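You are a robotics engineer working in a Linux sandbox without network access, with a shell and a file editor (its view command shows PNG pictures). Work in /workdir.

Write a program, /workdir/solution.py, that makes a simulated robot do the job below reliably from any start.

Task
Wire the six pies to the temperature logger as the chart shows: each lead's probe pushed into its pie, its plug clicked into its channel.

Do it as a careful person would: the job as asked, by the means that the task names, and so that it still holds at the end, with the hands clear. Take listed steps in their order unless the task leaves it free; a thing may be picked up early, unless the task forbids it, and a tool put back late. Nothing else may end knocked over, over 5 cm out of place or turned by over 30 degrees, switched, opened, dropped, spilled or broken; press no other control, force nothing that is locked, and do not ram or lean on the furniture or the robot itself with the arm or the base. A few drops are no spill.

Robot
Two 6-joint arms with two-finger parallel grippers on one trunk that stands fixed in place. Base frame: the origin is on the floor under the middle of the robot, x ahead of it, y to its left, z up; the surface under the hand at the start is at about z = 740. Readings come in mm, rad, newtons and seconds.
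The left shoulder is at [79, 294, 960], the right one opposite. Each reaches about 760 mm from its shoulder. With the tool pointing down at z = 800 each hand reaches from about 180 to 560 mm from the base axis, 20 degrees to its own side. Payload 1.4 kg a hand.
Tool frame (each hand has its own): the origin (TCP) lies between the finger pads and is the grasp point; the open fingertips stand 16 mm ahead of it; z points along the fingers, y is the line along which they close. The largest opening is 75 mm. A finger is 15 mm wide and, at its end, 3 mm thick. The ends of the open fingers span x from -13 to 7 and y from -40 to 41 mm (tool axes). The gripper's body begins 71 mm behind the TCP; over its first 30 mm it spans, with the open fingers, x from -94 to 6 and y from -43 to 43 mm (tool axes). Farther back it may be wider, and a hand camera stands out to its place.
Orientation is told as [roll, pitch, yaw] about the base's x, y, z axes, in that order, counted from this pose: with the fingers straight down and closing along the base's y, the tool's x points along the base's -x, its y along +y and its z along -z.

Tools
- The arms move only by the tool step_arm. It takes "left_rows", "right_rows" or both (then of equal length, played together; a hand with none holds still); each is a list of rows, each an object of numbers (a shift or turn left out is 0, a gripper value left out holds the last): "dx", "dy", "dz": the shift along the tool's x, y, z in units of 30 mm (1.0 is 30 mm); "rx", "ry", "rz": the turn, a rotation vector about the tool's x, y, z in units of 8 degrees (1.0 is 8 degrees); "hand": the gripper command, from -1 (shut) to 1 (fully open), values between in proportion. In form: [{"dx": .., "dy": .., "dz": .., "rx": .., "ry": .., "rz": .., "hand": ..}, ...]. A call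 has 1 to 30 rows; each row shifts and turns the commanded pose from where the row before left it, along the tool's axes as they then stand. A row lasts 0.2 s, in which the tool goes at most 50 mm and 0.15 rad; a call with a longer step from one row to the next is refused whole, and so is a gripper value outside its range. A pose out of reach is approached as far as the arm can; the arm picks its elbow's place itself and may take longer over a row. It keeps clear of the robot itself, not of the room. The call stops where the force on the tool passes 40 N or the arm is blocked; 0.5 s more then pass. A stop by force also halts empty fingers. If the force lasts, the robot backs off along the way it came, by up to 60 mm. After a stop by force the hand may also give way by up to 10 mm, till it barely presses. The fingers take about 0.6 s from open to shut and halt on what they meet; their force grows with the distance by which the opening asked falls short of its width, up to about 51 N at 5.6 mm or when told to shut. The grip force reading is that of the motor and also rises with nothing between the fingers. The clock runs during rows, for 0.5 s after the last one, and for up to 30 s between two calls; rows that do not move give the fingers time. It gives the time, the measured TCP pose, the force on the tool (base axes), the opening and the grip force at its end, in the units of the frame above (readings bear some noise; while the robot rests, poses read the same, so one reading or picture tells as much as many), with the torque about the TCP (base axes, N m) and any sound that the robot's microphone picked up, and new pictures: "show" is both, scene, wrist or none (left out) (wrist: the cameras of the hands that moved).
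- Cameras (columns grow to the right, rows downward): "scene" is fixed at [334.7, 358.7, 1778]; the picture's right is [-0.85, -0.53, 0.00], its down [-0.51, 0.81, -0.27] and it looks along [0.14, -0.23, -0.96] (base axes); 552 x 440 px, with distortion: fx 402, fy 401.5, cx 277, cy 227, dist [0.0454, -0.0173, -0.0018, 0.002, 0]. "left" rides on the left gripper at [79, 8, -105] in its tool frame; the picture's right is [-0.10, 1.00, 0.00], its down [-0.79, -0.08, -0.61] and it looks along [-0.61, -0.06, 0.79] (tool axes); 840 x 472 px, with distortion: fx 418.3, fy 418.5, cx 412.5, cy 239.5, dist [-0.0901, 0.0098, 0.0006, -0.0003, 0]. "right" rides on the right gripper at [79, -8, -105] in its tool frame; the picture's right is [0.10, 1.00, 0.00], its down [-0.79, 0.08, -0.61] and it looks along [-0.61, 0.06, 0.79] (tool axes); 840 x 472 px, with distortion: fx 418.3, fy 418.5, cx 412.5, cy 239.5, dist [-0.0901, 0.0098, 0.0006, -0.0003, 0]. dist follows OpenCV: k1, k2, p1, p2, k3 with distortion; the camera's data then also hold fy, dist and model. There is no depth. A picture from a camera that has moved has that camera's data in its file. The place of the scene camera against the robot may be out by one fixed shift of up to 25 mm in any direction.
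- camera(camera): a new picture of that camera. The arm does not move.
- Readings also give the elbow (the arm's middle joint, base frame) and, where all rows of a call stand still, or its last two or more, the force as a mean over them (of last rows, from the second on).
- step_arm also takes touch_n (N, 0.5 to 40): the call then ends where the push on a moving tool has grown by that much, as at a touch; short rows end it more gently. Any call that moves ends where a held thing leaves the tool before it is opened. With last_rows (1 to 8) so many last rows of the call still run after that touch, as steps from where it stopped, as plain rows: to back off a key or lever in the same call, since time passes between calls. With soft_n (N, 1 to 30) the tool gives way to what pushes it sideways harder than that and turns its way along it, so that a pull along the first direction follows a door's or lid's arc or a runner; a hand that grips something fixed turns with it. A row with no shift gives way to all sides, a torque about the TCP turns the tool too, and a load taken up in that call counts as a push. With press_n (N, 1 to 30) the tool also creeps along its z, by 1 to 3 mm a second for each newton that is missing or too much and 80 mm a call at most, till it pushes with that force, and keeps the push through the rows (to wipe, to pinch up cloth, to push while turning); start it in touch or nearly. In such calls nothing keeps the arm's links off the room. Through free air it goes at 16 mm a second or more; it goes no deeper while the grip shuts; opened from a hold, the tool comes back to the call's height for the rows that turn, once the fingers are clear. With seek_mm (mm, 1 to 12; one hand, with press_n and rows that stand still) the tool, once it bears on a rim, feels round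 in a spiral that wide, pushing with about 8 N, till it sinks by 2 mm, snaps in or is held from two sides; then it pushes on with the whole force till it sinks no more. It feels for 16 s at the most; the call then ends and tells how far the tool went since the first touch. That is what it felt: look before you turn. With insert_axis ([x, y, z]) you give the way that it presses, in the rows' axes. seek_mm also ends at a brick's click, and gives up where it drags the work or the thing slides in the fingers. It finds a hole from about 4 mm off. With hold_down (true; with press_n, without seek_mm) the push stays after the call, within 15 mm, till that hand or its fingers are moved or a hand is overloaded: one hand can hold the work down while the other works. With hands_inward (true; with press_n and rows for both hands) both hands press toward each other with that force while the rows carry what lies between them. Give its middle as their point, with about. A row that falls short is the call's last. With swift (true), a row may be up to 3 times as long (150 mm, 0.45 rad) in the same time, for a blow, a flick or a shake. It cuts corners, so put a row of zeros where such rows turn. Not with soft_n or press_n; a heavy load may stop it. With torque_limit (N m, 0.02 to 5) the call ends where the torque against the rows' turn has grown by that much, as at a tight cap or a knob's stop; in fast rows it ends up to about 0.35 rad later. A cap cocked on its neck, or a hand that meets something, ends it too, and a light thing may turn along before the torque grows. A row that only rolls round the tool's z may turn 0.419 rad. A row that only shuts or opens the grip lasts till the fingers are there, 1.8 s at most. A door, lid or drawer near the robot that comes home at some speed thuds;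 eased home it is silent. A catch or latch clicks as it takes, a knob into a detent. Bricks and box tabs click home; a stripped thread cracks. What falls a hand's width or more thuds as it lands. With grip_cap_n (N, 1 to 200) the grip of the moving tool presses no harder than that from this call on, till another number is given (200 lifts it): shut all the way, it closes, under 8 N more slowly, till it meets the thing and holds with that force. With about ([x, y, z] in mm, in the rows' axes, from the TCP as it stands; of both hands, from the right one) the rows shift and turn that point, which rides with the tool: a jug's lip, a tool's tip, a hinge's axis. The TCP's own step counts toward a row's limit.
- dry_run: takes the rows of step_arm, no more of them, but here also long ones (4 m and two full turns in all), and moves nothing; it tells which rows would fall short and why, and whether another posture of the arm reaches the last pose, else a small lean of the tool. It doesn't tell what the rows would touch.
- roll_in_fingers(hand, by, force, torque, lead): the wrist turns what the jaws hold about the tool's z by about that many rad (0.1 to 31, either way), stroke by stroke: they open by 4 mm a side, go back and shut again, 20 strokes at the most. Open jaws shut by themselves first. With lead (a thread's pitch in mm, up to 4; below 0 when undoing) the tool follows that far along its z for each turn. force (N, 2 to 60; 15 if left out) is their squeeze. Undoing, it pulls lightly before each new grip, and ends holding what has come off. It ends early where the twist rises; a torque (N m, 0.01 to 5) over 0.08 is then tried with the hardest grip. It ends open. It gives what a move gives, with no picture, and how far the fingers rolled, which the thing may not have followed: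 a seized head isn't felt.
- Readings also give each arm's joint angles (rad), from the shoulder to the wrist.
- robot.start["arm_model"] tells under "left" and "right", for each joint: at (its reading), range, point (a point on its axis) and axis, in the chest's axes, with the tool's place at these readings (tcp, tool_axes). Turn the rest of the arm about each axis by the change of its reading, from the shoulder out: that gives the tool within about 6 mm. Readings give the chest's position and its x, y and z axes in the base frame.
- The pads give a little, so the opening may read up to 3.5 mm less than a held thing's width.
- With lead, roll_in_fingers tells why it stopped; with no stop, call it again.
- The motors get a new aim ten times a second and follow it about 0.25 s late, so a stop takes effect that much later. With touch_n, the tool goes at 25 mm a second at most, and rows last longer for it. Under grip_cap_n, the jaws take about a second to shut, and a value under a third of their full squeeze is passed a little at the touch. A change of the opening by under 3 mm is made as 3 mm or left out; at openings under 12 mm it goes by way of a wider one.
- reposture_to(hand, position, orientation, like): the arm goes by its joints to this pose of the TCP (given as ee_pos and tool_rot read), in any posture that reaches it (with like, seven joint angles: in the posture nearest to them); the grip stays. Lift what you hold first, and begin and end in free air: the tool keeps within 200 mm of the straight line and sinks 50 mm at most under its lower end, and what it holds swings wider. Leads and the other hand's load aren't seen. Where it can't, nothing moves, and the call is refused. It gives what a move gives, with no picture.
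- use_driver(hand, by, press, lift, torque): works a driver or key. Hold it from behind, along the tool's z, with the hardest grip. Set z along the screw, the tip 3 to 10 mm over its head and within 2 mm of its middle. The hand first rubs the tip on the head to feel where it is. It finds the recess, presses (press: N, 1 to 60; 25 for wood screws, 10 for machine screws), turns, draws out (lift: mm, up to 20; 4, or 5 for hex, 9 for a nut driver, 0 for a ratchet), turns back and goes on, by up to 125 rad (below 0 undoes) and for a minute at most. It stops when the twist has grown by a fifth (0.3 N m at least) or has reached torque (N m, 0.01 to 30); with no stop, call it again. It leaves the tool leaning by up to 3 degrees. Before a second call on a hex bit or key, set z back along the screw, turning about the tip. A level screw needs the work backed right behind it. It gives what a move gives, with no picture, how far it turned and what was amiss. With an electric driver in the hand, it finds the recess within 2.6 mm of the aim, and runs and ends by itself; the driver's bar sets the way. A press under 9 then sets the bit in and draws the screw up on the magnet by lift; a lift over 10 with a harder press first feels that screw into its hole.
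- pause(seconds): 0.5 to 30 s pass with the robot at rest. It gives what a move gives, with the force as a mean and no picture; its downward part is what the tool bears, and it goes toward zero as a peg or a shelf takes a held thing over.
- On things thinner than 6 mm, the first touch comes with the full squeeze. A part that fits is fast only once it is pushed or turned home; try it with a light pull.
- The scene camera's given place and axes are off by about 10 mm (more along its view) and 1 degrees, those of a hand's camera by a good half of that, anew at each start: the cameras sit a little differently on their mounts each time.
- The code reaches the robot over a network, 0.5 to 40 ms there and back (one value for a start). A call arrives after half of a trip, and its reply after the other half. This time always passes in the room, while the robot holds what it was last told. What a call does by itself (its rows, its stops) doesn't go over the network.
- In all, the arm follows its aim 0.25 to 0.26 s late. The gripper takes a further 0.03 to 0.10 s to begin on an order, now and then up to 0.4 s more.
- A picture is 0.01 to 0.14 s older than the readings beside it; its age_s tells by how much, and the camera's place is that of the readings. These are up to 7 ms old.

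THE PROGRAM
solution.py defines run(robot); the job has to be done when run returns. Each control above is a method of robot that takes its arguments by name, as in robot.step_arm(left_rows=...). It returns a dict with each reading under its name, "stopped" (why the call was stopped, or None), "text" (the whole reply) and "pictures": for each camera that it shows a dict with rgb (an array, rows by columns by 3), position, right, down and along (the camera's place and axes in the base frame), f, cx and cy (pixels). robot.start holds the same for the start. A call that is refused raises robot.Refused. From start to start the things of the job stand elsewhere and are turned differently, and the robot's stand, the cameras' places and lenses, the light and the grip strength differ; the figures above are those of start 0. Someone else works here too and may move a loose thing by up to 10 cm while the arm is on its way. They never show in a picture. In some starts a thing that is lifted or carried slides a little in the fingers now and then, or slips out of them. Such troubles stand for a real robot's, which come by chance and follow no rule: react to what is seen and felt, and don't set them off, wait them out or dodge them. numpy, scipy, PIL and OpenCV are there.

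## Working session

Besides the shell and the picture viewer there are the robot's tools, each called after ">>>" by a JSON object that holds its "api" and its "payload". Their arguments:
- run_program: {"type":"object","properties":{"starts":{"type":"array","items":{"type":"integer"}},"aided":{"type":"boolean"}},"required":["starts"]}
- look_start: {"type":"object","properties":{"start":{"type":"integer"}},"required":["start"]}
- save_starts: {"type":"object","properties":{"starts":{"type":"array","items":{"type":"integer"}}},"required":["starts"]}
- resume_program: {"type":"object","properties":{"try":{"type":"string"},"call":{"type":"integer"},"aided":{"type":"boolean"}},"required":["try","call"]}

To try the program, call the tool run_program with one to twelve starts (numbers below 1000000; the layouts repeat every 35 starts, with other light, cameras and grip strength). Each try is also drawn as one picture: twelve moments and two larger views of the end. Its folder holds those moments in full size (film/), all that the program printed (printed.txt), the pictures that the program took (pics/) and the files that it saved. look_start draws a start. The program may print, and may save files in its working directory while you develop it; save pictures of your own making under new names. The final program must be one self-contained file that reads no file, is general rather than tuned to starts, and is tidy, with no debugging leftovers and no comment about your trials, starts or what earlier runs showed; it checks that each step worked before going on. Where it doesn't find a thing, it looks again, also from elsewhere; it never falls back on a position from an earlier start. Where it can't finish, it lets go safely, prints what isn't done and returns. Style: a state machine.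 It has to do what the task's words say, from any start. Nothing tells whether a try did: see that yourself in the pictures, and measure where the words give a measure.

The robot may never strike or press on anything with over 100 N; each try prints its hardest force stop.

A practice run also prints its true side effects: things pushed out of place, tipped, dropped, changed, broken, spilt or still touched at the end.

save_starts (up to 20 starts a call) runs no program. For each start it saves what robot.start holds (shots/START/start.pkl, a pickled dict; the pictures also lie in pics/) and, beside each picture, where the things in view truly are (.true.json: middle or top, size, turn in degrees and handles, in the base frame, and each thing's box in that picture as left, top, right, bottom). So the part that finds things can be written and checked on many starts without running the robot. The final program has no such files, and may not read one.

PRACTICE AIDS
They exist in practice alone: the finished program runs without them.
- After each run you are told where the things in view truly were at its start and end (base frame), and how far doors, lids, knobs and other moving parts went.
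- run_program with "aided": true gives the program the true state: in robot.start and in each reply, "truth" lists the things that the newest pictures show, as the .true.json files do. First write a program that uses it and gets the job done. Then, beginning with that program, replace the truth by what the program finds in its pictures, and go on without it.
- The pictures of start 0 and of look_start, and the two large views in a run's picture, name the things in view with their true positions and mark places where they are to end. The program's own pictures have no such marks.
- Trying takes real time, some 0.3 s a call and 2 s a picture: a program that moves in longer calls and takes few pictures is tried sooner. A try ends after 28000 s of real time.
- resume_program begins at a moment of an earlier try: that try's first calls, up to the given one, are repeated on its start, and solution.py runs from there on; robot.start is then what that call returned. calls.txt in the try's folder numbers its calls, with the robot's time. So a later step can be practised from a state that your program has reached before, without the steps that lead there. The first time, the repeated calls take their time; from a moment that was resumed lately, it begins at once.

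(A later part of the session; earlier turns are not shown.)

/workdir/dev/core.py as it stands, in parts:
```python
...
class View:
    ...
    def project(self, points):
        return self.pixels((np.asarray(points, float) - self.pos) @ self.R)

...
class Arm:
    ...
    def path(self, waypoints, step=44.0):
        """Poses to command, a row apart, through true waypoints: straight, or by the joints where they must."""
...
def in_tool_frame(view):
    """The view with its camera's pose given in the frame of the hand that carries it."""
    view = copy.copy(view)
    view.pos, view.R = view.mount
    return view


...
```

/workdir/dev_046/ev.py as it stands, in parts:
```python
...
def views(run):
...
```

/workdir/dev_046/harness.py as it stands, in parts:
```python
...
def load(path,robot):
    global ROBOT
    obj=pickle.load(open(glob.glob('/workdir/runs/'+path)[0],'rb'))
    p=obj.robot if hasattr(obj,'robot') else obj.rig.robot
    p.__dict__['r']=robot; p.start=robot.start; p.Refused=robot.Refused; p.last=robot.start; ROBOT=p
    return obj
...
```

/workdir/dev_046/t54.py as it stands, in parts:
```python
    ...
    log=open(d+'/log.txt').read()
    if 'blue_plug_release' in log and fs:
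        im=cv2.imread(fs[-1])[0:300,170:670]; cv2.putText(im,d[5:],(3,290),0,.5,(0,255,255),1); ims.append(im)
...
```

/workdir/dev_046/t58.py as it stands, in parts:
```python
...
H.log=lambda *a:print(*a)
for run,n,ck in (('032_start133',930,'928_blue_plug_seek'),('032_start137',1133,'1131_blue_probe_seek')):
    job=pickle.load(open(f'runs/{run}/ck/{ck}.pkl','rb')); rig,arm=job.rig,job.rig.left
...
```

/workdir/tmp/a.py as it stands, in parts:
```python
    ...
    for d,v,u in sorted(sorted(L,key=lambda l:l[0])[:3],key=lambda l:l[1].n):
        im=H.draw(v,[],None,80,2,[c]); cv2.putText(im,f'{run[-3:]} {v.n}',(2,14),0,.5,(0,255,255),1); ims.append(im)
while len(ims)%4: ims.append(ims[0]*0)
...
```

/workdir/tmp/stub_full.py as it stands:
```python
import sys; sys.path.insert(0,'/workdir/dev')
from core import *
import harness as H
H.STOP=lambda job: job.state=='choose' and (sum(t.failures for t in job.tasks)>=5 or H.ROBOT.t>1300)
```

View /workdir/tmp/m.png

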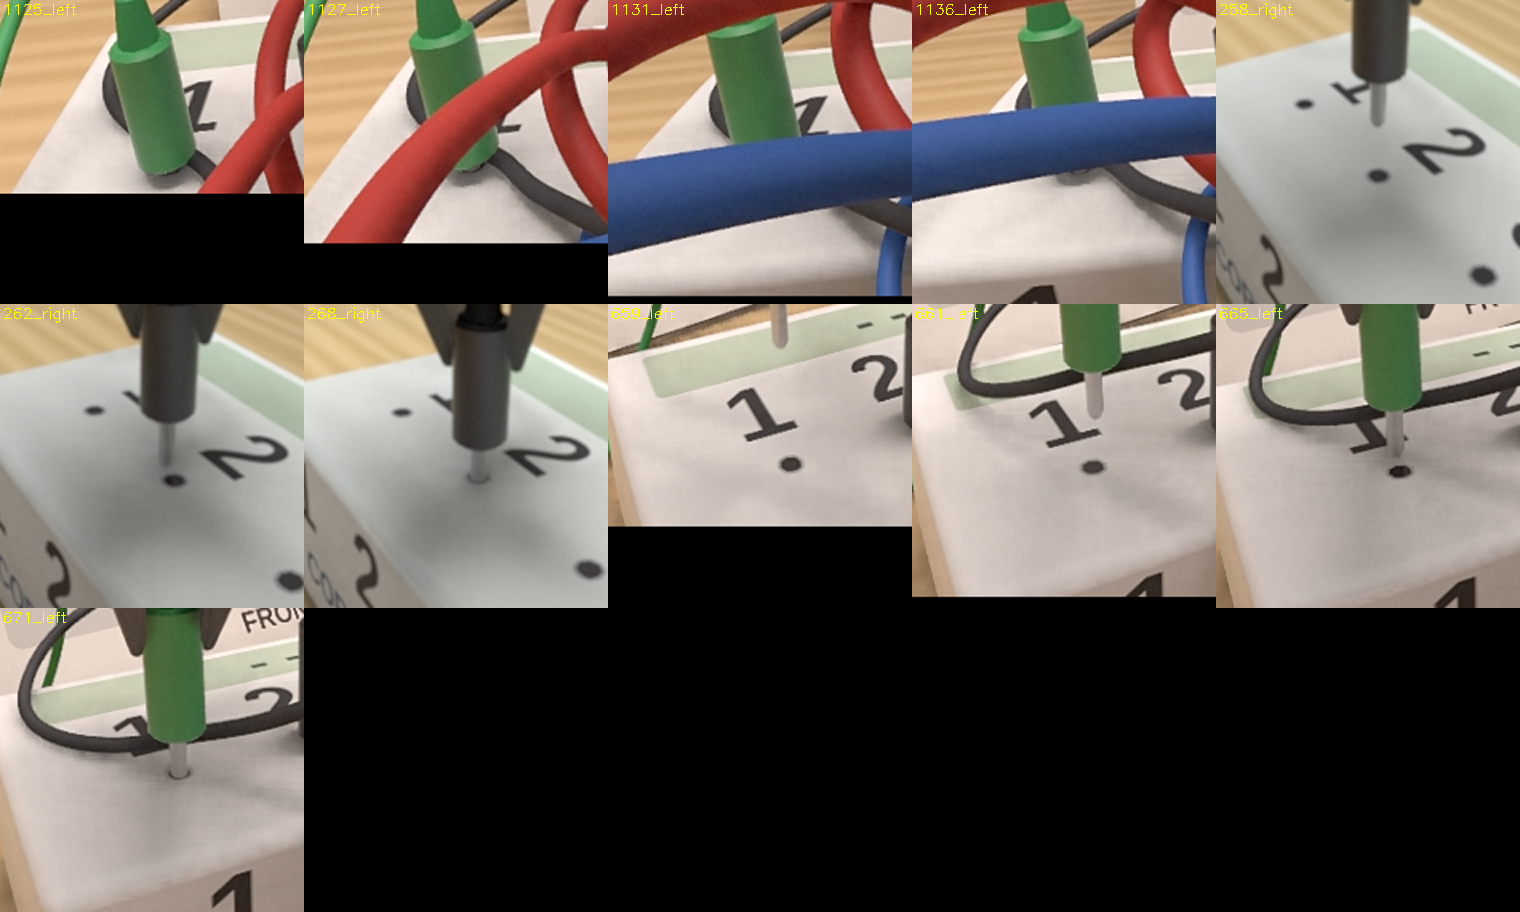

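```bash
cd /workdir && cat > dev/t70.py <<'E'
import sys,re,pickle,glob,numpy as np; sys.path.insert(0,'/workdir/dev')
from core import *
n=0;runs=0
for d in sorted(sum((glob.glob(f'runs/{r}_*') for r in sys.argv[1:]),[])):
    try: fh=open(d+'/views.pkl','rb')
    except OSError: continue
    T={};done=set();runs+=1
    while 1:
        try: v=pickle.load(fh)
        except EOFError: break
        if v.tag.endswith('release'): done.add(' '.join(v.tag.split('_')[:2]))
        for t in v.truth or []:
            if t['name'] in done: T.setdefault(t['name'],[]).append(int(t['centre'][2]))
    for k,z in T.items():
        n+=1; s=807 if 'plug' in k else 798
        if max(z[0],z[-1])>s: print(d[5:],k,z[0]-s,z[-1]-s)
print(runs,n)
E
python3 dev/t70.py '03*' '04[0-6]'
```

```text
031_start89 black plug 0 2
031_start89 white plug 0 1
031_start92 green plug 1 0
031_start92 purple plug 1 1
031_start93 red plug 2 2
031_start95 red plug 2 2
032_start111 black plug 2 2
032_start124 black plug 0 1
032_start124 white plug 0 1
032_start127 blue plug 3 3
032_start136 black plug 1 19
032_start136 white plug 0 19
038_start416 white plug 1 1
038_start451 white plug 1 1
040_start455 black plug 1 0
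040_start455 white plug 4 5
040_start459 black plug 1 0
040_start467 blue probe 3 3
040_start486 red plug 2 2
046_start494 black plug 1 0
046_start494 white plug 1 0
046_start519 white plug 2 3
89 509
```

```bash
cd /workdir && cat > dev/t71.py <<'E'
import sys; sys.path.insert(0,'/workdir/dev')
from ev import *
rows=[]
for run,tag in (('040_start455','white_plug'),('040_start467','blue_probe'),('040_start486','red_plug'),('046_start519','white_plug'),('032_start127','blue_plug'),('031_start93','red_plug'),('031_start95','red_plug'),('032_start111','black_plug')):
    vs=[v for v in views(run) if v.tag==tag+'_enter'][-3:]
    f=max(glob.glob(f'runs/{run}/ck/*{tag}_push.pkl')); held=pickle.load(open(f,'rb')).held; ims=[]
    for v in vs:
        load(v); x,y=in_tool_frame(v).project(held.front).astype(int)
        im=cv2.copyMakeBorder(v.rgb[...,::-1].copy(),125,125,125,125,0)[y:y+250,x:x+250]
        im=(255*(im/255.)**.7).astype(np.uint8)[::-1,::-1].copy(); cv2.putText(im,f'{run[-3:]} {v.n}',(2,14),0,.5,(0,255,255),1); ims.append(im)
    rows.append(np.hstack(ims+[ims[0]*0]*(3-len(ims))))
cv2.imwrite('tmp/m.png',np.vstack([np.hstack(rows[i:i+2]) for i in range(0,8,2)]))
E
python3 dev/t71.py
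```

```text
Traceback (most recent call last):
  File "/workdir/dev/t71.py", line 11, in <module>
    rows.append(np.hstack(ims+[ims[0]*0]*(3-len(ims))))
                               ~~~^^^
IndexError: list index out of range
```

View /workdir/tmp/m.png

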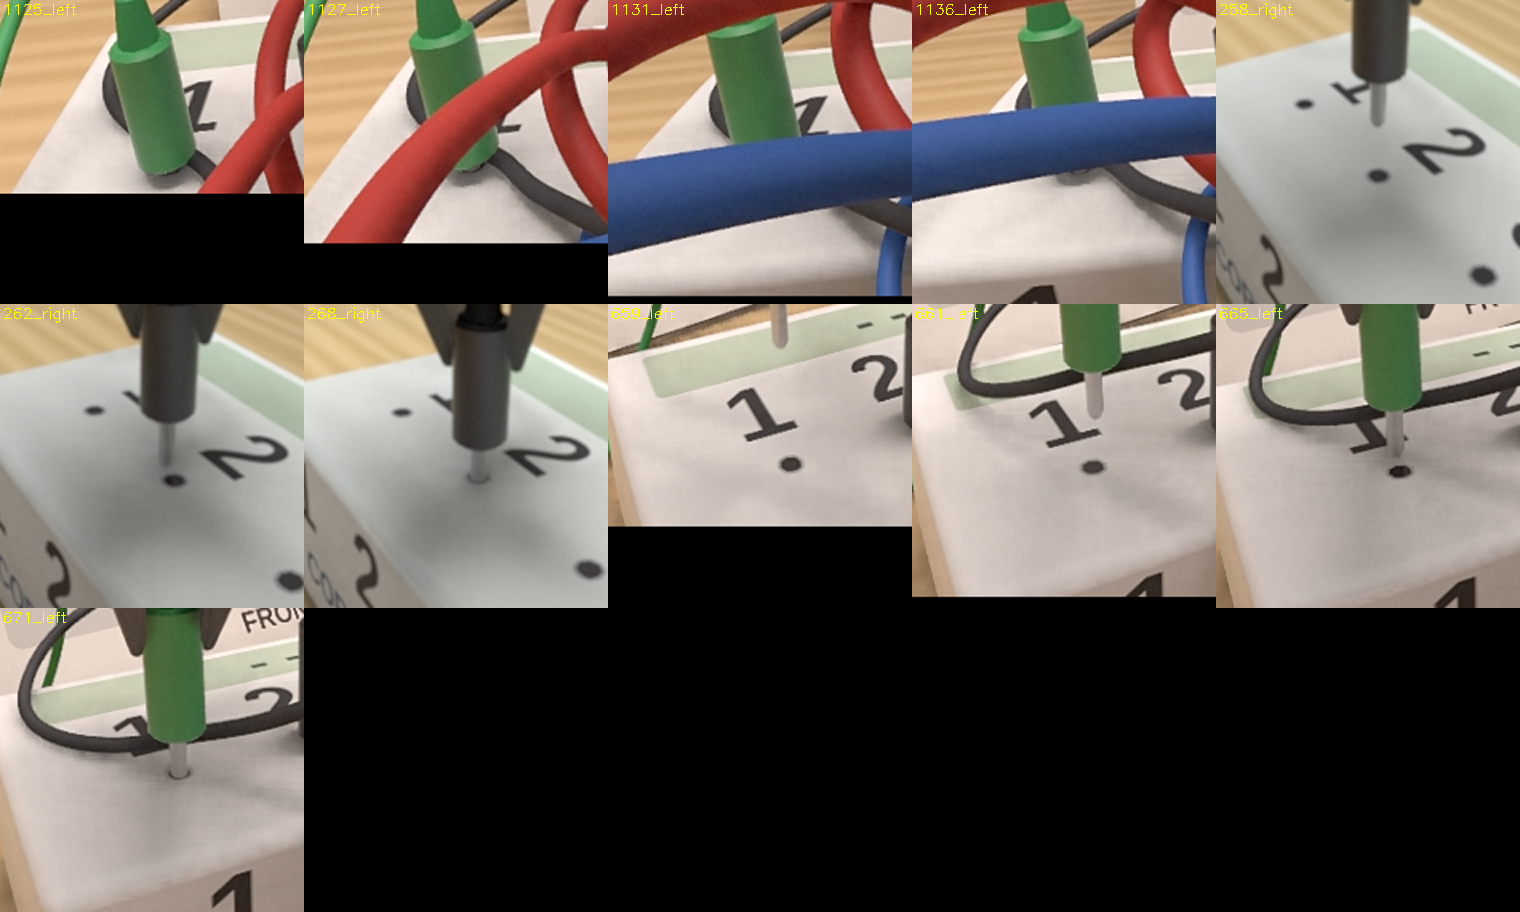

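```bash
cd /workdir && sed -i "s/^    f=max(glob/    if not vs: print('none',run); rows.append(np.zeros((250,750,3),np.uint8)); continue\n    f=max(glob/" dev/t71.py && python3 dev/t71.py && python3 -c "
import cv2; im=cv2.imread('tmp/m.png'); k=(im.reshape(4,250,-1).max((1,2))>0).sum(); cv2.imwrite('tmp/m.png',im[:250*k])"; df -h /workdir | tail -1
```

```text
none 031_start93
none 031_start95
/dev/vda        252G   26G   56G  32% /
```

View /workdir/tmp/m.png

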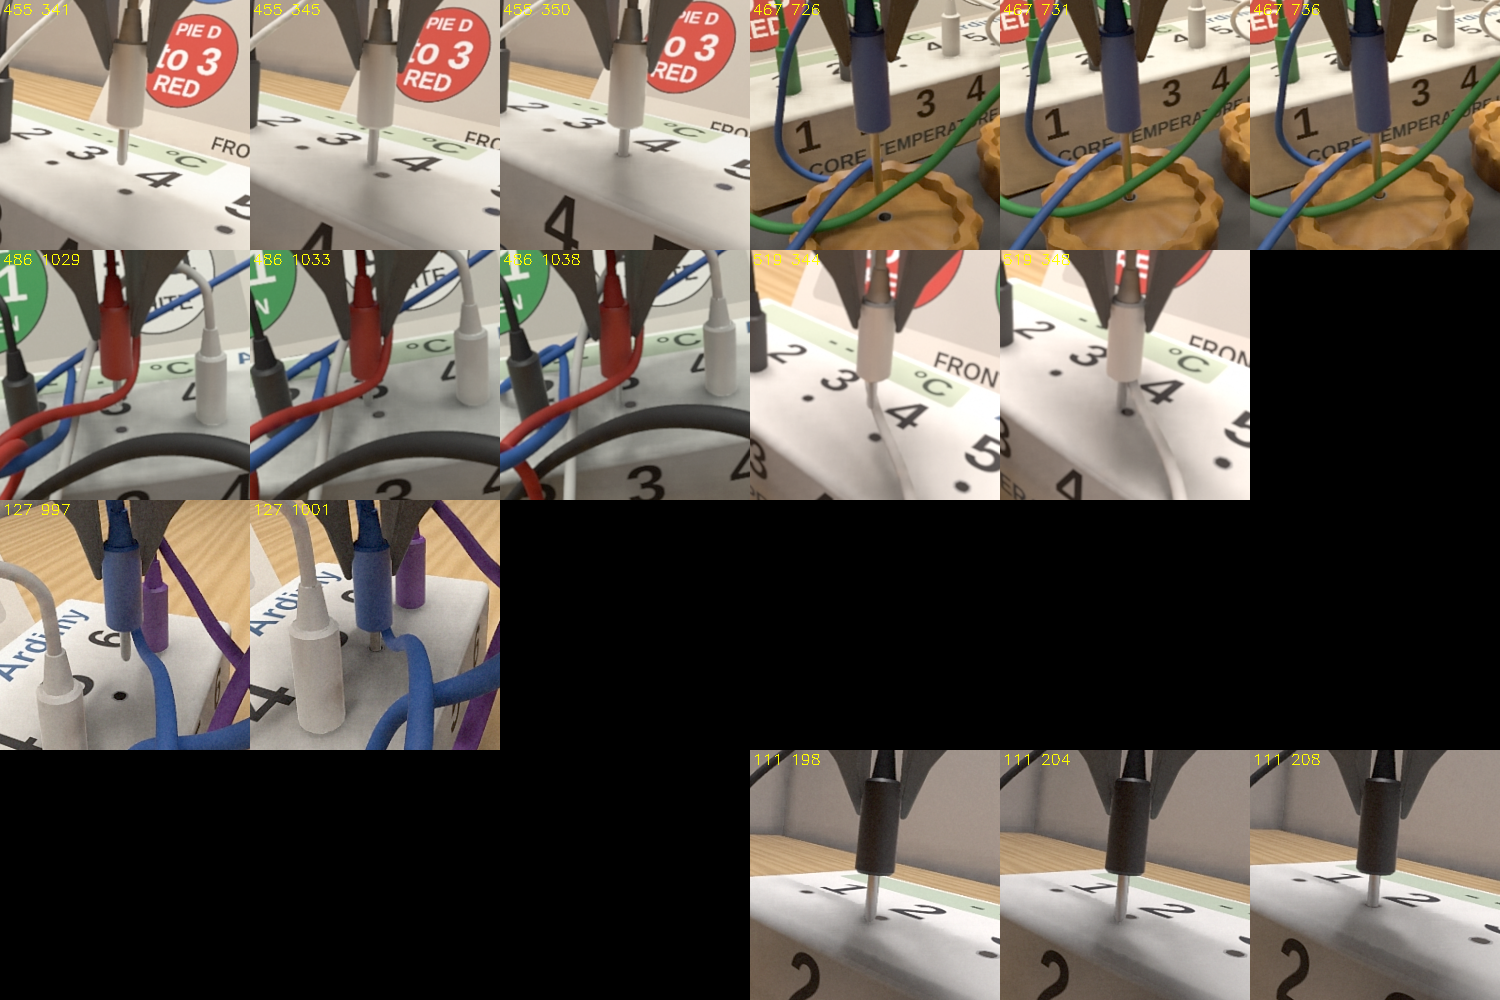

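```bash
cd /workdir && cp solution.py tmp/clean_053.py && cp tmp/stub_full.py solution.py
```

```text
(no output)
```

>>> {"api": "run_program", "payload": {"starts": [557,592,532,536,547,528,531,553,544,556,525,538], "aided": true}}

```text
start 557: the program ran to its end; ended at 932 s after 1036 calls; force stops 0; side effects: none; picture: runs/054_start557/film.png
truly, at the start (base frame, mm): red lead middle [506.0, 410.0, 743.0]; red probe middle [369.0, 424.0, 746.0], turned -90.0 degrees; red plug middle [383.0, 390.0, 746.0], turned -82.0 degrees; blue lead middle [502.0, 374.0, 743.0]; blue probe middle [366.0, 338.0, 746.0], turned -68.0 degrees; blue plug middle [398.0, 310.0, 746.0], turned -73.0 degrees; green lead middle [517.0, 200.0, 743.0]; green probe middle [385.0, 221.0, 746.0], turned -91.0 degrees; green plug middle [390.0, 183.0, 746.0], turned -91.0 degrees; black lead middle [417.0, -197.0, 743.0]; black probe middle [287.0, -163.0, 746.0], turned -96.0 degrees; black plug middle [289.0, -201.0, 746.0], turned -96.0 degrees; white lead middle [506.0, -323.0, 743.0]; white probe middle [386.0, -262.0, 746.0], turned -108.0 degrees; white plug middle [380.0, -300.0, 746.0], turned -108.0 degrees; purple lead middle [556.0, -442.0, 743.0]
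truly, at the end (base frame, mm): red lead middle [451.0, 63.0, 834.0]; red probe middle [333.0, 103.0, 798.0], turned 38.0 degrees; red plug middle [529.0, 44.0, 807.0], turned 164.0 degrees; blue lead middle [477.0, 33.0, 824.0]; blue probe middle [415.0, 107.0, 798.0], turned -143.0 degrees; blue plug middle [530.0, -28.0, 807.0], turned -131.0 degrees; green lead middle [456.0, 27.0, 836.0]; green probe middle [338.0, 21.0, 798.0], turned 152.0 degrees; green plug middle [527.0, 116.0, 807.0], turned -100.0 degrees; black lead middle [477.0, 116.0, 811.0]; black probe middle [419.0, 26.0, 798.0], turned -39.0 degrees; black plug middle [528.0, 80.0, 807.0], turned 5.0 degrees; white lead middle [452.0, 24.0, 824.0]; white probe middle [342.0, -61.0, 798.0], turned -62.0 degrees; white plug middle [530.0, 8.0, 807.0], turned -10.0 degrees; purple lead middle [485.0, -56.0, 821.0]
all six pies are wired

start 592: the program ran to its end; ended at 930 s after 1004 calls; force stops 0; side effects: none; picture: runs/054_start592/film.png
truly, at the start (base frame, mm): red lead middle [505.0, 410.0, 743.0]; red probe middle [369.0, 424.0, 746.0], turned -90.0 degrees; red plug middle [383.0, 391.0, 746.0], turned -82.0 degrees; blue lead middle [502.0, 374.0, 743.0]; blue probe middle [366.0, 339.0, 746.0], turned -68.0 degrees; blue plug middle [398.0, 310.0, 746.0], turned -73.0 degrees; green lead middle [517.0, 200.0, 743.0]; green probe middle [385.0, 222.0, 746.0], turned -91.0 degrees; green plug middle [390.0, 183.0, 746.0], turned -91.0 degrees; black lead middle [417.0, -197.0, 743.0]; black probe middle [287.0, -163.0, 746.0], turned -96.0 degrees; black plug middle [289.0, -201.0, 746.0], turned -96.0 degrees; white lead middle [506.0, -323.0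, 743.0]; white probe middle [386.0, -262.0, 746.0], turned -108.0 degrees; white plug middle [380.0, -300.0, 746.0], turned -108.0 degrees; purple lead middle [556.0, -442.0, 743.0]
truly, at the end (base frame, mm): red lead middle [454.0, 65.0, 827.0]; red probe middle [333.0, 103.0, 798.0], turned 28.0 degrees; red plug middle [529.0, 44.0, 807.0], turned -134.0 degrees; blue lead middle [479.0, 33.0, 820.0]; blue probe middle [415.0, 108.0, 801.0], turned -138.0 degrees; blue plug middle [530.0, -28.0, 807.0], turned -112.0 degrees; green lead middle [436.0, 92.0, 837.0]; green probe middle [338.0, 21.0, 798.0], turned 122.0 degrees; green plug middle [527.0, 116.0, 807.0], turned -94.0 degrees; black lead middle [476.0, 117.0, 809.0]; black probe middle [419.0, 26.0, 798.0], turned -52.0 degrees; black plug middle [528.0, 80.0, 807.0], turned 6.0 degrees; white lead middle [453.0, 24.0, 829.0]; white probe middle [342.0, -61.0, 798.0], turned -63.0 degrees; white plug middle [530.0, 8.0, 807.0], turned -10.0 degrees; purple lead middle [485.0, -55.0, 821.0]
all six pies are wired

start 532: the program ran to its end; ended at 1256 s after 1304 calls; force stops 2, the hardest at 40 N; side effects: none; picture: runs/054_start532/film.png
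truly, at the start (base frame, mm): red lead middle [412.0, 420.0, 743.0]; red probe middle [288.0, 470.0, 746.0], turned -104.0 degrees; red plug middle [285.0, 432.0, 746.0], turned -104.0 degrees; blue lead middle [559.0, 332.0, 743.0]; blue probe middle [440.0, 394.0, 746.0], turned -112.0 degrees; blue plug middle [433.0, 354.0, 746.0], turned -108.0 degrees; green lead middle [419.0, 258.0, 743.0]; green probe middle [293.0, 305.0, 746.0], turned -102.0 degrees; green plug middle [291.0, 266.0, 746.0], turned -102.0 degrees; black lead middle [432.0, -165.0, 743.0]; black probe middle [311.0, -138.0, 746.0], turned -112.0 degrees; black plug middle [303.0, -175.0, 746.0], turned -112.0 degrees; white lead middle [541.0, -215.0, 743.0]; white probe middle [410.0, -187.0, 746.0], turned -94.0 degrees; white plug middle [414.0, -225.0, 746.0], turned -94.0 degrees; purple lead middle [436.0, -277.0, 743.0]
truly, at the end (base frame, mm): red lead middle [471.0, 127.0, 829.0]; red plug middle [532.0, 102.0, 807.0], turned -78.0 degrees; blue lead middle [526.0, 101.0, 829.0]; blue probe middle [432.0, 165.0, 798.0], turned -126.0 degrees; blue plug middle [533.0, 30.0, 807.0], turned -76.0 degrees; green lead middle [466.0, 136.0, 825.0]; green plug middle [531.0, 174.0, 807.0], turned -78.0 degrees; black lead middle [504.0, 44.0, 806.0]; black probe middle [444.0, 84.0, 798.0], turned -75.0 degrees; black plug middle [532.0, 138.0, 807.0], turned -8.0 degrees; white lead middle [468.0, 80.0, 832.0]; white probe middle [375.0, -9.0, 798.0], turned -61.0 degrees; white plug middle [533.0, 66.0, 810.0], turned -39.0 degrees; purple lead middle [532.0, -48.0, 818.0]; purple probe middle [456.0, 3.0, 798.0], turned -100.0 degrees; purple plug middle [534.0, -6.0, 807.0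], turned -78.0 degrees
push: the black plug does not snap in
all six pies are wired

start 536: the program ran to its end; ended at 974 s after 1092 calls; force stops 0; side effects: none; picture: runs/054_start536/film.png
truly, at the start (base frame, mm): red lead middle [447.0, 508.0, 743.0]; red probe middle [317.0, 476.0, 746.0], turned -68.0 degrees; red plug middle [337.0, 443.0, 746.0], turned -68.0 degrees; blue lead middle [442.0, 279.0, 743.0]; blue probe middle [329.0, 343.0, 746.0], turned -120.0 degrees; blue plug middle [315.0, 307.0, 746.0], turned -120.0 degrees; green lead middle [549.0, 191.0, 743.0]; green probe middle [429.0, 236.0, 746.0], turned -114.0 degrees; green plug middle [419.0, 199.0, 746.0], turned -114.0 degrees; black lead middle [512.0, -219.0, 742.0]; black probe middle [420.0, -198.0, 746.0], turned -104.0 degrees; black plug middle [416.0, -237.0, 746.0], turned -104.0 degrees; white lead middle [379.0, -239.0, 743.0]; white probe middle [266.0, -167.0, 746.0], turned -114.0 degrees; white plug middle [256.0, -205.0, 746.0], turned -114.0 degrees; purple lead middle [542.0, -317.0, 743.0]
truly, at the end (base frame, mm): red lead middle [390.0, 75.0, 841.0]; red probe middle [271.0, 99.0, 798.0], turned -180.0 degrees; red plug middle [468.0, 38.0, 807.0], turned 72.0 degrees; blue lead middle [439.0, 44.0, 831.0]; blue probe middle [353.0, 104.0, 798.0], turned -111.0 degrees; blue plug middle [469.0, -34.0, 807.0], turned -134.0 degrees; green lead middle [390.0, 21.0, 848.0]; green probe middle [276.0, 17.0, 798.0], turned 169.0 degrees; green plug middle [466.0, 110.0, 807.0], turned -92.0 degrees; black lead middle [429.0, 100.0, 834.0]; black probe middle [358.0, 22.0, 798.0], turned -53.0 degrees; black plug middle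 [467.0, 74.0, 807.0], turned -30.0 degrees; white lead middle [390.0, 20.0, 827.0]; white probe middle [281.0, -65.0, 798.0], turned -53.0 degrees; white plug middle [469.0, 2.0, 807.0], turned -33.0 degrees; purple lead middle [439.0, -111.0, 824.0]
all six pies are wired

start 547: the program ran to its end; ended at 1156 s after 1250 calls; force stops 0; side effects: none; picture: runs/054_start547/film.png
truly, at the start (base frame, mm): red lead middle [498.0, 352.0, 743.0]; red probe middle [372.0, 398.0, 746.0], turned -101.0 degrees; red plug middle [370.0, 359.0, 746.0], turned -101.0 degrees; blue lead middle [353.0, 269.0, 743.0]; green lead middle [465.0, 171.0, 743.0]; green probe middle [333.0, 149.0, 746.0], turned -72.0 degrees; green plug middle [351.0, 115.0, 746.0], turned -72.0 degrees; black lead middle [448.0, -242.0, 743.0]; black probe middle [314.0, -252.0, 746.0], turned -57.0 degrees; black plug middle [340.0, -280.0, 746.0], turned -57.0 degrees; white lead middle [377.0, -362.0, 743.0]; white probe middle [244.0, -369.0, 746.0], turned -78.0 degrees; white plug middle [257.0, -405.0, 746.0], turned -78.0 degrees; purple lead middle [347.0, -533.0, 743.0]; purple probe middle [225.0, -477.0, 746.0], turned -106.0 degrees; purple plug middle [220.0, -515.0, 746.0], turned -106.0 degrees
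truly, at the end (base frame, mm): red lead middle [309.0, 65.0, 777.0]; red probe middle [239.0, 3.0, 798.0], turned -170.0 degrees; red plug middle [316.0, 176.0, 746.0], turned -87.0 degrees; blue lead middle [412.0, -58.0, 855.0]; blue probe middle [321.0, 1.0, 798.0], turned -122.0 degrees; blue plug middle [422.0, -134.0, 807.0], turned -16.0 degrees; green lead middle [346.0, -82.0, 857.0]; green probe middle [237.0, -79.0, 798.0], turned 130.0 degrees; green plug middle [422.0, 10.0, 807.0], turned -116.0 degrees; black lead middle [431.0, -33.0, 826.0]; black probe middle [319.0, -81.0, 798.0], turned -58.0 degrees; black plug middle [422.0, -26.0, 807.0], turned -71.0 degrees; white lead middle [350.0, -79.0, 826.0]; white probe middle [235.0, -161.0, 798.0], turned -64.0 degrees; white plug middle [422.0, -98.0, 807.0], turned -15.0 degrees; purple lead middle [385.0, -102.0, 838.0]
lift: the purple probe sits too near the edge of the pads
hover: the logger is not where it was
hover: the logger is not where it was
hover: the logger is not where it was
hover: the logger is not where it was
not done: the red plug

start 528: the program ran to its end; ended at 1147 s after 1256 calls; force stops 1, the hardest at 40 N; side effects: none; picture: runs/054_start528/film.png
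truly, at the start (base frame, mm): red lead middle [463.0, 359.0, 743.0]; red probe middle [332.0, 412.0, 746.0], turned -104.0 degrees; red plug middle [342.0, 370.0, 746.0], turned -108.0 degrees; blue lead middle [519.0, 331.0, 744.0]; blue probe middle [382.0, 302.0, 746.0], turned -75.0 degrees; blue plug middle [423.0, 250.0, 746.0], turned -63.0 degrees; green lead middle [434.0, 129.0, 743.0]; green probe middle [308.0, 166.0, 746.0], turned -104.0 degrees; green plug middle [305.0, 128.0, 746.0], turned -104.0 degrees; black lead middle [551.0, -160.0, 743.0]; black probe middle [426.0, -209.0, 746.0], turned -60.0 degrees; black plug middle [451.0, -239.0, 746.0], turned -60.0 degrees; white lead middle [404.0, -294.0, 743.0]; white probe middle [270.0, -289.0, 746.0], turned -84.0 degrees; white plug middle [280.0, -326.0, 746.0], turned -84.0 degrees; purple lead middle [438.0, -464.0, 743.0]
truly, at the end (base frame, mm): red lead middle [379.0, 46.0, 813.0]; red probe middle [279.0, 50.0, 798.0], turned -166.0 degrees; red plug middle [454.0, -16.0, 807.0], turned 14.0 degrees; blue lead middle [406.0, -53.0, 823.0]; blue probe middle [361.0, 48.0, 798.0], turned -116.0 degrees; blue plug middle [440.0, -86.0, 807.0], turned -91.0 degrees; green lead middle [384.0, 18.0, 828.0]; green probe middle [277.0, -32.0, 798.0], turned 43.0 degrees; green plug middle [469.0, 55.0, 807.0], turned -101.0 degrees; black lead middle [441.0, 47.0, 810.0]; black probe middle [359.0, -34.0, 798.0], turned -53.0 degrees; black plug middle [462.0, 19.0, 807.0], turned -91.0 degrees; white lead middle [391.0, -38.0, 833.0]; white probe middle [275.0, -114.0, 798.0], turned -30.0 degrees; white plug middle [447.0, -51.0, 807.0], turned 4.0 degrees; purple lead middle [396.0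, -124.0, 817.0]
all six pies are wired

start 531: the program ran to its end; ended at 983 s after 1046 calls; force stops 0; side effects: none; picture: runs/054_start531/film.png
truly, at the start (base frame, mm): red lead middle [476.0, 477.0, 747.0]; red probe middle [350.0, 519.0, 746.0], turned -101.0 degrees; red plug middle [348.0, 480.0, 746.0], turned -102.0 degrees; blue lead middle [560.0, 497.0, 743.0]; blue probe middle [436.0, 446.0, 746.0], turned -60.0 degrees; blue plug middle [461.0, 417.0, 746.0], turned -60.0 degrees; green lead middle [467.0, 415.0, 743.0]; green probe middle [343.0, 362.0, 746.0], turned -59.0 degrees; green plug middle [368.0, 333.0, 746.0], turned -58.0 degrees; black lead middle [616.0, -80.0, 743.0]; black probe middle [483.0, -89.0, 746.0], turned -80.0 degrees; black plug middle [495.0, -125.0, 746.0], turned -80.0 degrees; white lead middle [632.0, -158.0, 743.0]; white probe middle [500.0, -186.0, 746.0], turned -68.0 degrees; white plug middle [520.0, -219.0, 746.0], turned -68.0 degrees; purple lead middle [508.0, -251.0, 742.0]
truly, at the end (base frame, mm): red lead middle [514.0, 151.0, 832.0]; red probe middle [396.0, 159.0, 798.0], turned -98.0 degrees; red plug middle [582.0, 146.0, 807.0], turned -70.0 degrees; blue lead middle [555.0, 160.0, 835.0]; blue probe middle [478.0, 163.0, 798.0], turned -117.0 degrees; blue plug middle [585.0, 74.0, 807.0], turned 13.0 degrees; green lead middle [482.0, 171.0, 817.0]; green probe middle [400.0, 77.0, 798.0], turned 108.0 degrees; green plug middle [578.0, 217.0, 807.0], turned -80.0 degrees; black lead middle [528.0, 192.0, 820.0]; black probe middle [481.0, 81.0, 798.0], turned -56.0 degrees; black plug middle [580.0, 182.0, 807.0], turned -29.0 degrees; white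 lead middle [492.0, 93.0, 829.0]; white probe middle [404.0, -5.0, 798.0], turned -60.0 degrees; white plug middle [583.0, 109.0, 807.0], turned 25.0 degrees; purple lead middle [576.0, -24.0, 824.0]
all six pies are wired

start 553: the program ran to its end; ended at 1033 s after 1093 calls; force stops 3, the hardest at 56 N; side effects: none; picture: runs/054_start553/film.png
truly, at the start (base frame, mm): red lead middle [528.0, 427.0, 744.0]; red probe middle [405.0, 484.0, 746.0], turned -119.0 degrees; red plug middle [413.0, 462.0, 746.0], turned -124.0 degrees; blue lead middle [518.0, 443.0, 743.0]; blue probe middle [397.0, 384.0, 746.0], turned -54.0 degrees; blue plug middle [425.0, 356.0, 746.0], turned -60.0 degrees; green lead middle [427.0, 329.0, 742.0]; green probe middle [291.0, 334.0, 746.0], turned -68.0 degrees; green plug middle [311.0, 301.0, 746.0], turned -68.0 degrees; black lead middle [444.0, -144.0, 744.0]; black probe middle [313.0, -116.0, 746.0], turned -95.0 degrees; black plug middle [317.0, -153.0, 746.0], turned -88.0 degrees; white lead middle [387.0, -194.0, 743.0]; white probe middle [254.0, -216.0, 746.0], turned -73.0 degrees; white plug middle [271.0, -250.0, 746.0], turned -72.0 degrees; purple lead middle [467.0, -415.0, 743.0]
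truly, at the end (base frame, mm): red lead middle [395.0, 129.0, 829.0]; red probe middle [286.0, 133.0, 798.0], turned 173.0 degrees; red plug middle [460.0, 81.0, 807.0], turned 104.0 degrees; blue lead middle [405.0, 178.0, 794.0]; blue probe middle [368.0, 132.0, 798.0], turned -140.0 degrees; blue plug middle [281.0, 180.0, 749.0], turned -100.0 degrees; green lead middle [395.0, 111.0, 824.0]; green probe middle [285.0, 51.0, 798.0], turned 49.0 degrees; green plug middle [455.0, 153.0, 807.0], turned -96.0 degrees; black lead middle [435.0, 141.0, 811.0]; black probe middle [367.0, 50.0, 798.0], turned -52.0 degrees; black plug middle [458.0, 117.0, 807.0], turned -26.0 degrees; white lead middle [390.0, 21.0, 826.0]; white probe middle [283.0, -31.0, 798.0], turned -44.0 degrees; white plug middle [462.0, 45.0, 807.0], turned 116.0 degrees; purple lead middle [426.0, -29.0, 820.0]
pick: the fingers did not close on the blue plug alone
pick: something is in the left hand's way
pick: stopped in row 2 (left hand): the force on the tool passed its limit at 49 N (the readings are from after the stop); the commanded pose is now the measured one
pick: stopped in row 1 (left hand): the force on the tool passed its limit at 56 N (the readings are from after the stop); the commanded pose is now the measured one
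not done: the blue plug

start 544: the program ran to its end; ended at 1084 s after 1225 calls; force stops 3, the hardest at 40 N; side effects: none; picture: runs/054_start544/film.png
truly, at the start (base frame, mm): red lead middle [384.0, 367.0, 743.0]; red probe middle [267.0, 433.0, 746.0], turned -111.0 degrees; red plug middle [260.0, 395.0, 746.0], turned -111.0 degrees; blue lead middle [402.0, 318.0, 744.0]; blue probe middle [272.0, 345.0, 746.0], turned -102.0 degrees; blue plug middle [275.0, 314.0, 746.0], turned -94.0 degrees; green lead middle [487.0, 127.0, 743.0]; green probe middle [390.0, 219.0, 746.0], turned -125.0 degrees; green plug middle [373.0, 184.0, 746.0], turned -125.0 degrees; black lead middle [388.0, -176.0, 743.0]; black probe middle [254.0, -187.0, 746.0], turned -77.0 degrees; black plug middle [269.0, -222.0, 746.0], turned -77.0 degrees; white lead middle [452.0, -241.0, 743.0]; white probe middle [321.0, -270.0, 746.0], turned -69.0 degrees; white plug middle [340.0, -304.0, 746.0], turned -69.0 degrees; purple lead middle [465.0, -354.0, 743.0]
truly, at the end (base frame, mm): red lead middle [410.0, 37.0, 824.0]; red probe middle [297.0, 83.0, 798.0], turned -138.0 degrees; red plug middle [463.0, 6.0, 809.0], turned 7.0 degrees; blue lead middle [460.0, 7.0, 819.0]; blue probe middle [379.0, 79.0, 798.0], turned -114.0 degrees; blue plug middle [465.0, -67.0, 807.0], turned -76.0 degrees; green lead middle [405.0, 48.0, 833.0]; green probe middle [293.0, 1.0, 798.0], turned 46.0 degrees; green plug middle [461.0, 77.0, 807.0], turned -97.0 degrees; black lead middle [446.0, 76.0, 809.0]; black probe middle [375.0, -3.0, 798.0], turned -23.0 degrees; black plug middle [462.0, 41.0, 807.0], turned -59.0 degrees; white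 lead middle [398.0, -9.0, 830.0]; white probe middle [289.0, -81.0, 798.0], turned -26.0 degrees; white plug middle [464.0, -31.0, 807.0], turned -36.0 degrees; purple lead middle [426.0, -91.0, 820.0]
all six pies are wired

start 556: the program ran to its end; ended at 1012 s after 1139 calls; force stops 1, the hardest at 40 N; side effects: none; picture: runs/054_start556/film.png
truly, at the start (base frame, mm): red lead middle [446.0, 317.0, 743.0]; red probe middle [325.0, 382.0, 746.0], turned -112.0 degrees; red plug middle [324.0, 342.0, 746.0], turned -107.0 degrees; blue lead middle [449.0, 243.0, 743.0]; blue probe middle [320.0, 282.0, 746.0], turned -101.0 degrees; blue plug middle [322.0, 244.0, 746.0], turned -95.0 degrees; green lead middle [540.0, 118.0, 743.0]; green probe middle [430.0, 195.0, 746.0], turned -116.0 degrees; green plug middle [419.0, 158.0, 746.0], turned -116.0 degrees; black lead middle [447.0, -178.0, 743.0]; black probe middle [313.0, -186.0, 746.0], turned -78.0 degrees; black plug middle [327.0, -222.0, 746.0], turned -78.0 degrees; white lead middle [578.0, -228.0, 743.0]; white probe middle [445.0, -215.0, 746.0], turned -87.0 degrees; white plug middle [452.0, -253.0, 746.0], turned -87.0 degrees; purple lead middle [443.0, -416.0, 743.0]
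truly, at the end (base frame, mm): red lead middle [466.0, 18.0, 833.0]; red probe middle [344.0, 59.0, 798.0], turned -117.0 degrees; red plug middle [531.0, -9.0, 807.0], turned -79.0 degrees; blue lead middle [519.0, -9.0, 829.0]; blue probe middle [426.0, 60.0, 798.0], turned -110.0 degrees; blue plug middle [526.0, -81.0, 807.0], turned -55.0 degrees; green lead middle [475.0, -9.0, 829.0]; green probe middle [346.0, -23.0, 798.0], turned 87.0 degrees; green plug middle [535.0, 63.0, 807.0], turned -101.0 degrees; black lead middle [508.0, 59.0, 811.0]; black probe middle [428.0, -22.0, 798.0], turned -59.0 degrees; black plug middle [533.0, 27.0, 807.0], turned -70.0 degrees; white lead middle [457.0, -26.0, 826.0]; white probe middle [347.0, -105.0, 798.0], turned -68.0 degrees; white plug middle [528.0, -45.0, 807.0], turned -15.0 degrees; purple lead middle [486.0, -105.0, 821.0]
all six pies are wired

start 525: the program ran to its end; ended at 1406 s after 1530 calls; force stops 2, the hardest at 42 N; side effects: none; picture: runs/054_start525/film.png
truly, at the start (base frame, mm): red lead middle [533.0, 528.0, 743.0]; red probe middle [404.0, 489.0, 746.0], turned -65.0 degrees; red plug middle [426.0, 457.0, 746.0], turned -65.0 degrees; blue lead middle [609.0, 324.0, 743.0]; blue probe middle [493.0, 390.0, 746.0], turned -112.0 degrees; blue plug middle [485.0, 353.0, 746.0], turned -112.0 degrees; green lead middle [584.0, 234.0, 743.0]; green probe middle [461.0, 289.0, 746.0], turned -106.0 degrees; green plug middle [457.0, 250.0, 746.0], turned -106.0 degrees; black lead middle [498.0, -160.0, 743.0]; black probe middle [372.0, -112.0, 746.0], turned -103.0 degrees; black plug middle [370.0, -150.0, 746.0], turned -103.0 degrees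; white lead middle [580.0, -225.0, 743.0]; white probe middle [446.0, -222.0, 746.0], turned -83.0 degrees; white plug middle [456.0, -260.0, 746.0], turned -83.0 degrees; purple lead middle [537.0, -385.0, 743.0]
truly, at the end (base frame, mm): red lead middle [533.0, 528.0, 743.0]; red probe middle [404.0, 489.0, 746.0], turned -65.0 degrees; red plug middle [426.0, 457.0, 746.0], turned -65.0 degrees; blue lead middle [513.0, 229.0, 780.0]; blue probe middle [467.0, 163.0, 798.0], turned -97.0 degrees; blue plug middle [480.0, 282.0, 746.0], turned 166.0 degrees; green lead middle [461.0, 166.0, 808.0]; green probe middle [383.0, 83.0, 798.0], turned -100.0 degrees; green plug middle [450.0, 264.0, 746.0], turned -131.0 degrees; black lead middle [518.0, 167.0, 816.0]; black probe middle [465.0, 81.0, 798.0], turned -46.0 degrees; black plug middle [555.0, 125.0, 807.0], turned -13.0 degrees; white lead middle [481.0, 84.0, 825.0]; white probe middle [381.0, 1.0, 798.0], turned -58.0 degrees; white plug middle [563.0, 53.0, 807.0], turned -10.0 degrees; purple lead middle [526.0, -2.0, 822.0]
enter: the green plug does not find its hole
enter: the green plug does not find its hole
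push: the blue plug does not snap in
not done: the green plug, the blue plug, the red probe, the red plug

start 538: the program ran to its end; ended at 1327 s after 1399 calls; force stops 1, the hardest at 140 N; side effects: none; picture: runs/054_start538/film.png
truly, at the start (base frame, mm): red lead middle [372.0, 471.0, 743.0]; red probe middle [250.0, 527.0, 746.0], turned -106.0 degrees; red plug middle [245.0, 489.0, 746.0], turned -106.0 degrees; blue lead middle [512.0, 407.0, 744.0]; blue probe middle [385.0, 449.0, 746.0], turned -97.0 degrees; blue plug middle [383.0, 413.0, 746.0], turned -99.0 degrees; green lead middle [447.0, 378.0, 743.0]; green probe middle [316.0, 349.0, 746.0], turned -69.0 degrees; green plug middle [336.0, 316.0, 746.0], turned -69.0 degrees; black lead middle [449.0, -96.0, 743.0]; black probe middle [317.0, -74.0, 746.0], turned -91.0 degrees; black plug middle [322.0, -111.0, 746.0], turned -89.0 degrees; white lead middle [421.0, -134.0, 743.0]; white probe middle [290.0, -163.0, 746.0], turned -69.0 degrees; white plug middle [310.0, -196.0, 746.0], turned -69.0 degrees; purple lead middle [497.0, -276.0, 743.0]
truly, at the end (base frame, mm): red lead middle [323.0, 311.0, 783.0]; red probe middle [267.0, 256.0, 798.0], turned -127.0 degrees; blue lead middle [422.0, 129.0, 830.0]; blue probe middle [349.0, 261.0, 798.0], turned -142.0 degrees; blue plug middle [486.0, 45.0, 807.0], turned -137.0 degrees; green lead middle [357.0, 169.0, 856.0]; green probe middle [273.0, 173.0, 820.0], turned -5.0 degrees; green plug middle [479.0, 189.0, 807.0], turned -85.0 degrees; black lead middle [429.0, 152.0, 804.0]; black probe middle [355.0, 180.0, 798.0], turned -28.0 degrees; black plug middle [481.0, 153.0, 807.0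], turned -29.0 degrees; white lead middle [391.0, 116.0, 825.0]; white probe middle [279.0, 92.0, 798.0], turned 10.0 degrees; white plug middle [484.0, 81.0, 807.0], turned -57.0 degrees; purple lead middle [435.0, 46.0, 805.0]; purple probe middle [360.0, 98.0, 798.0], turned -101.0 degrees
enter: the white probe does not find its hole
lift: the green probe sits too near the edge of the pads
push: the green probe has left the fingers
not done: the green probe, the red plug
```

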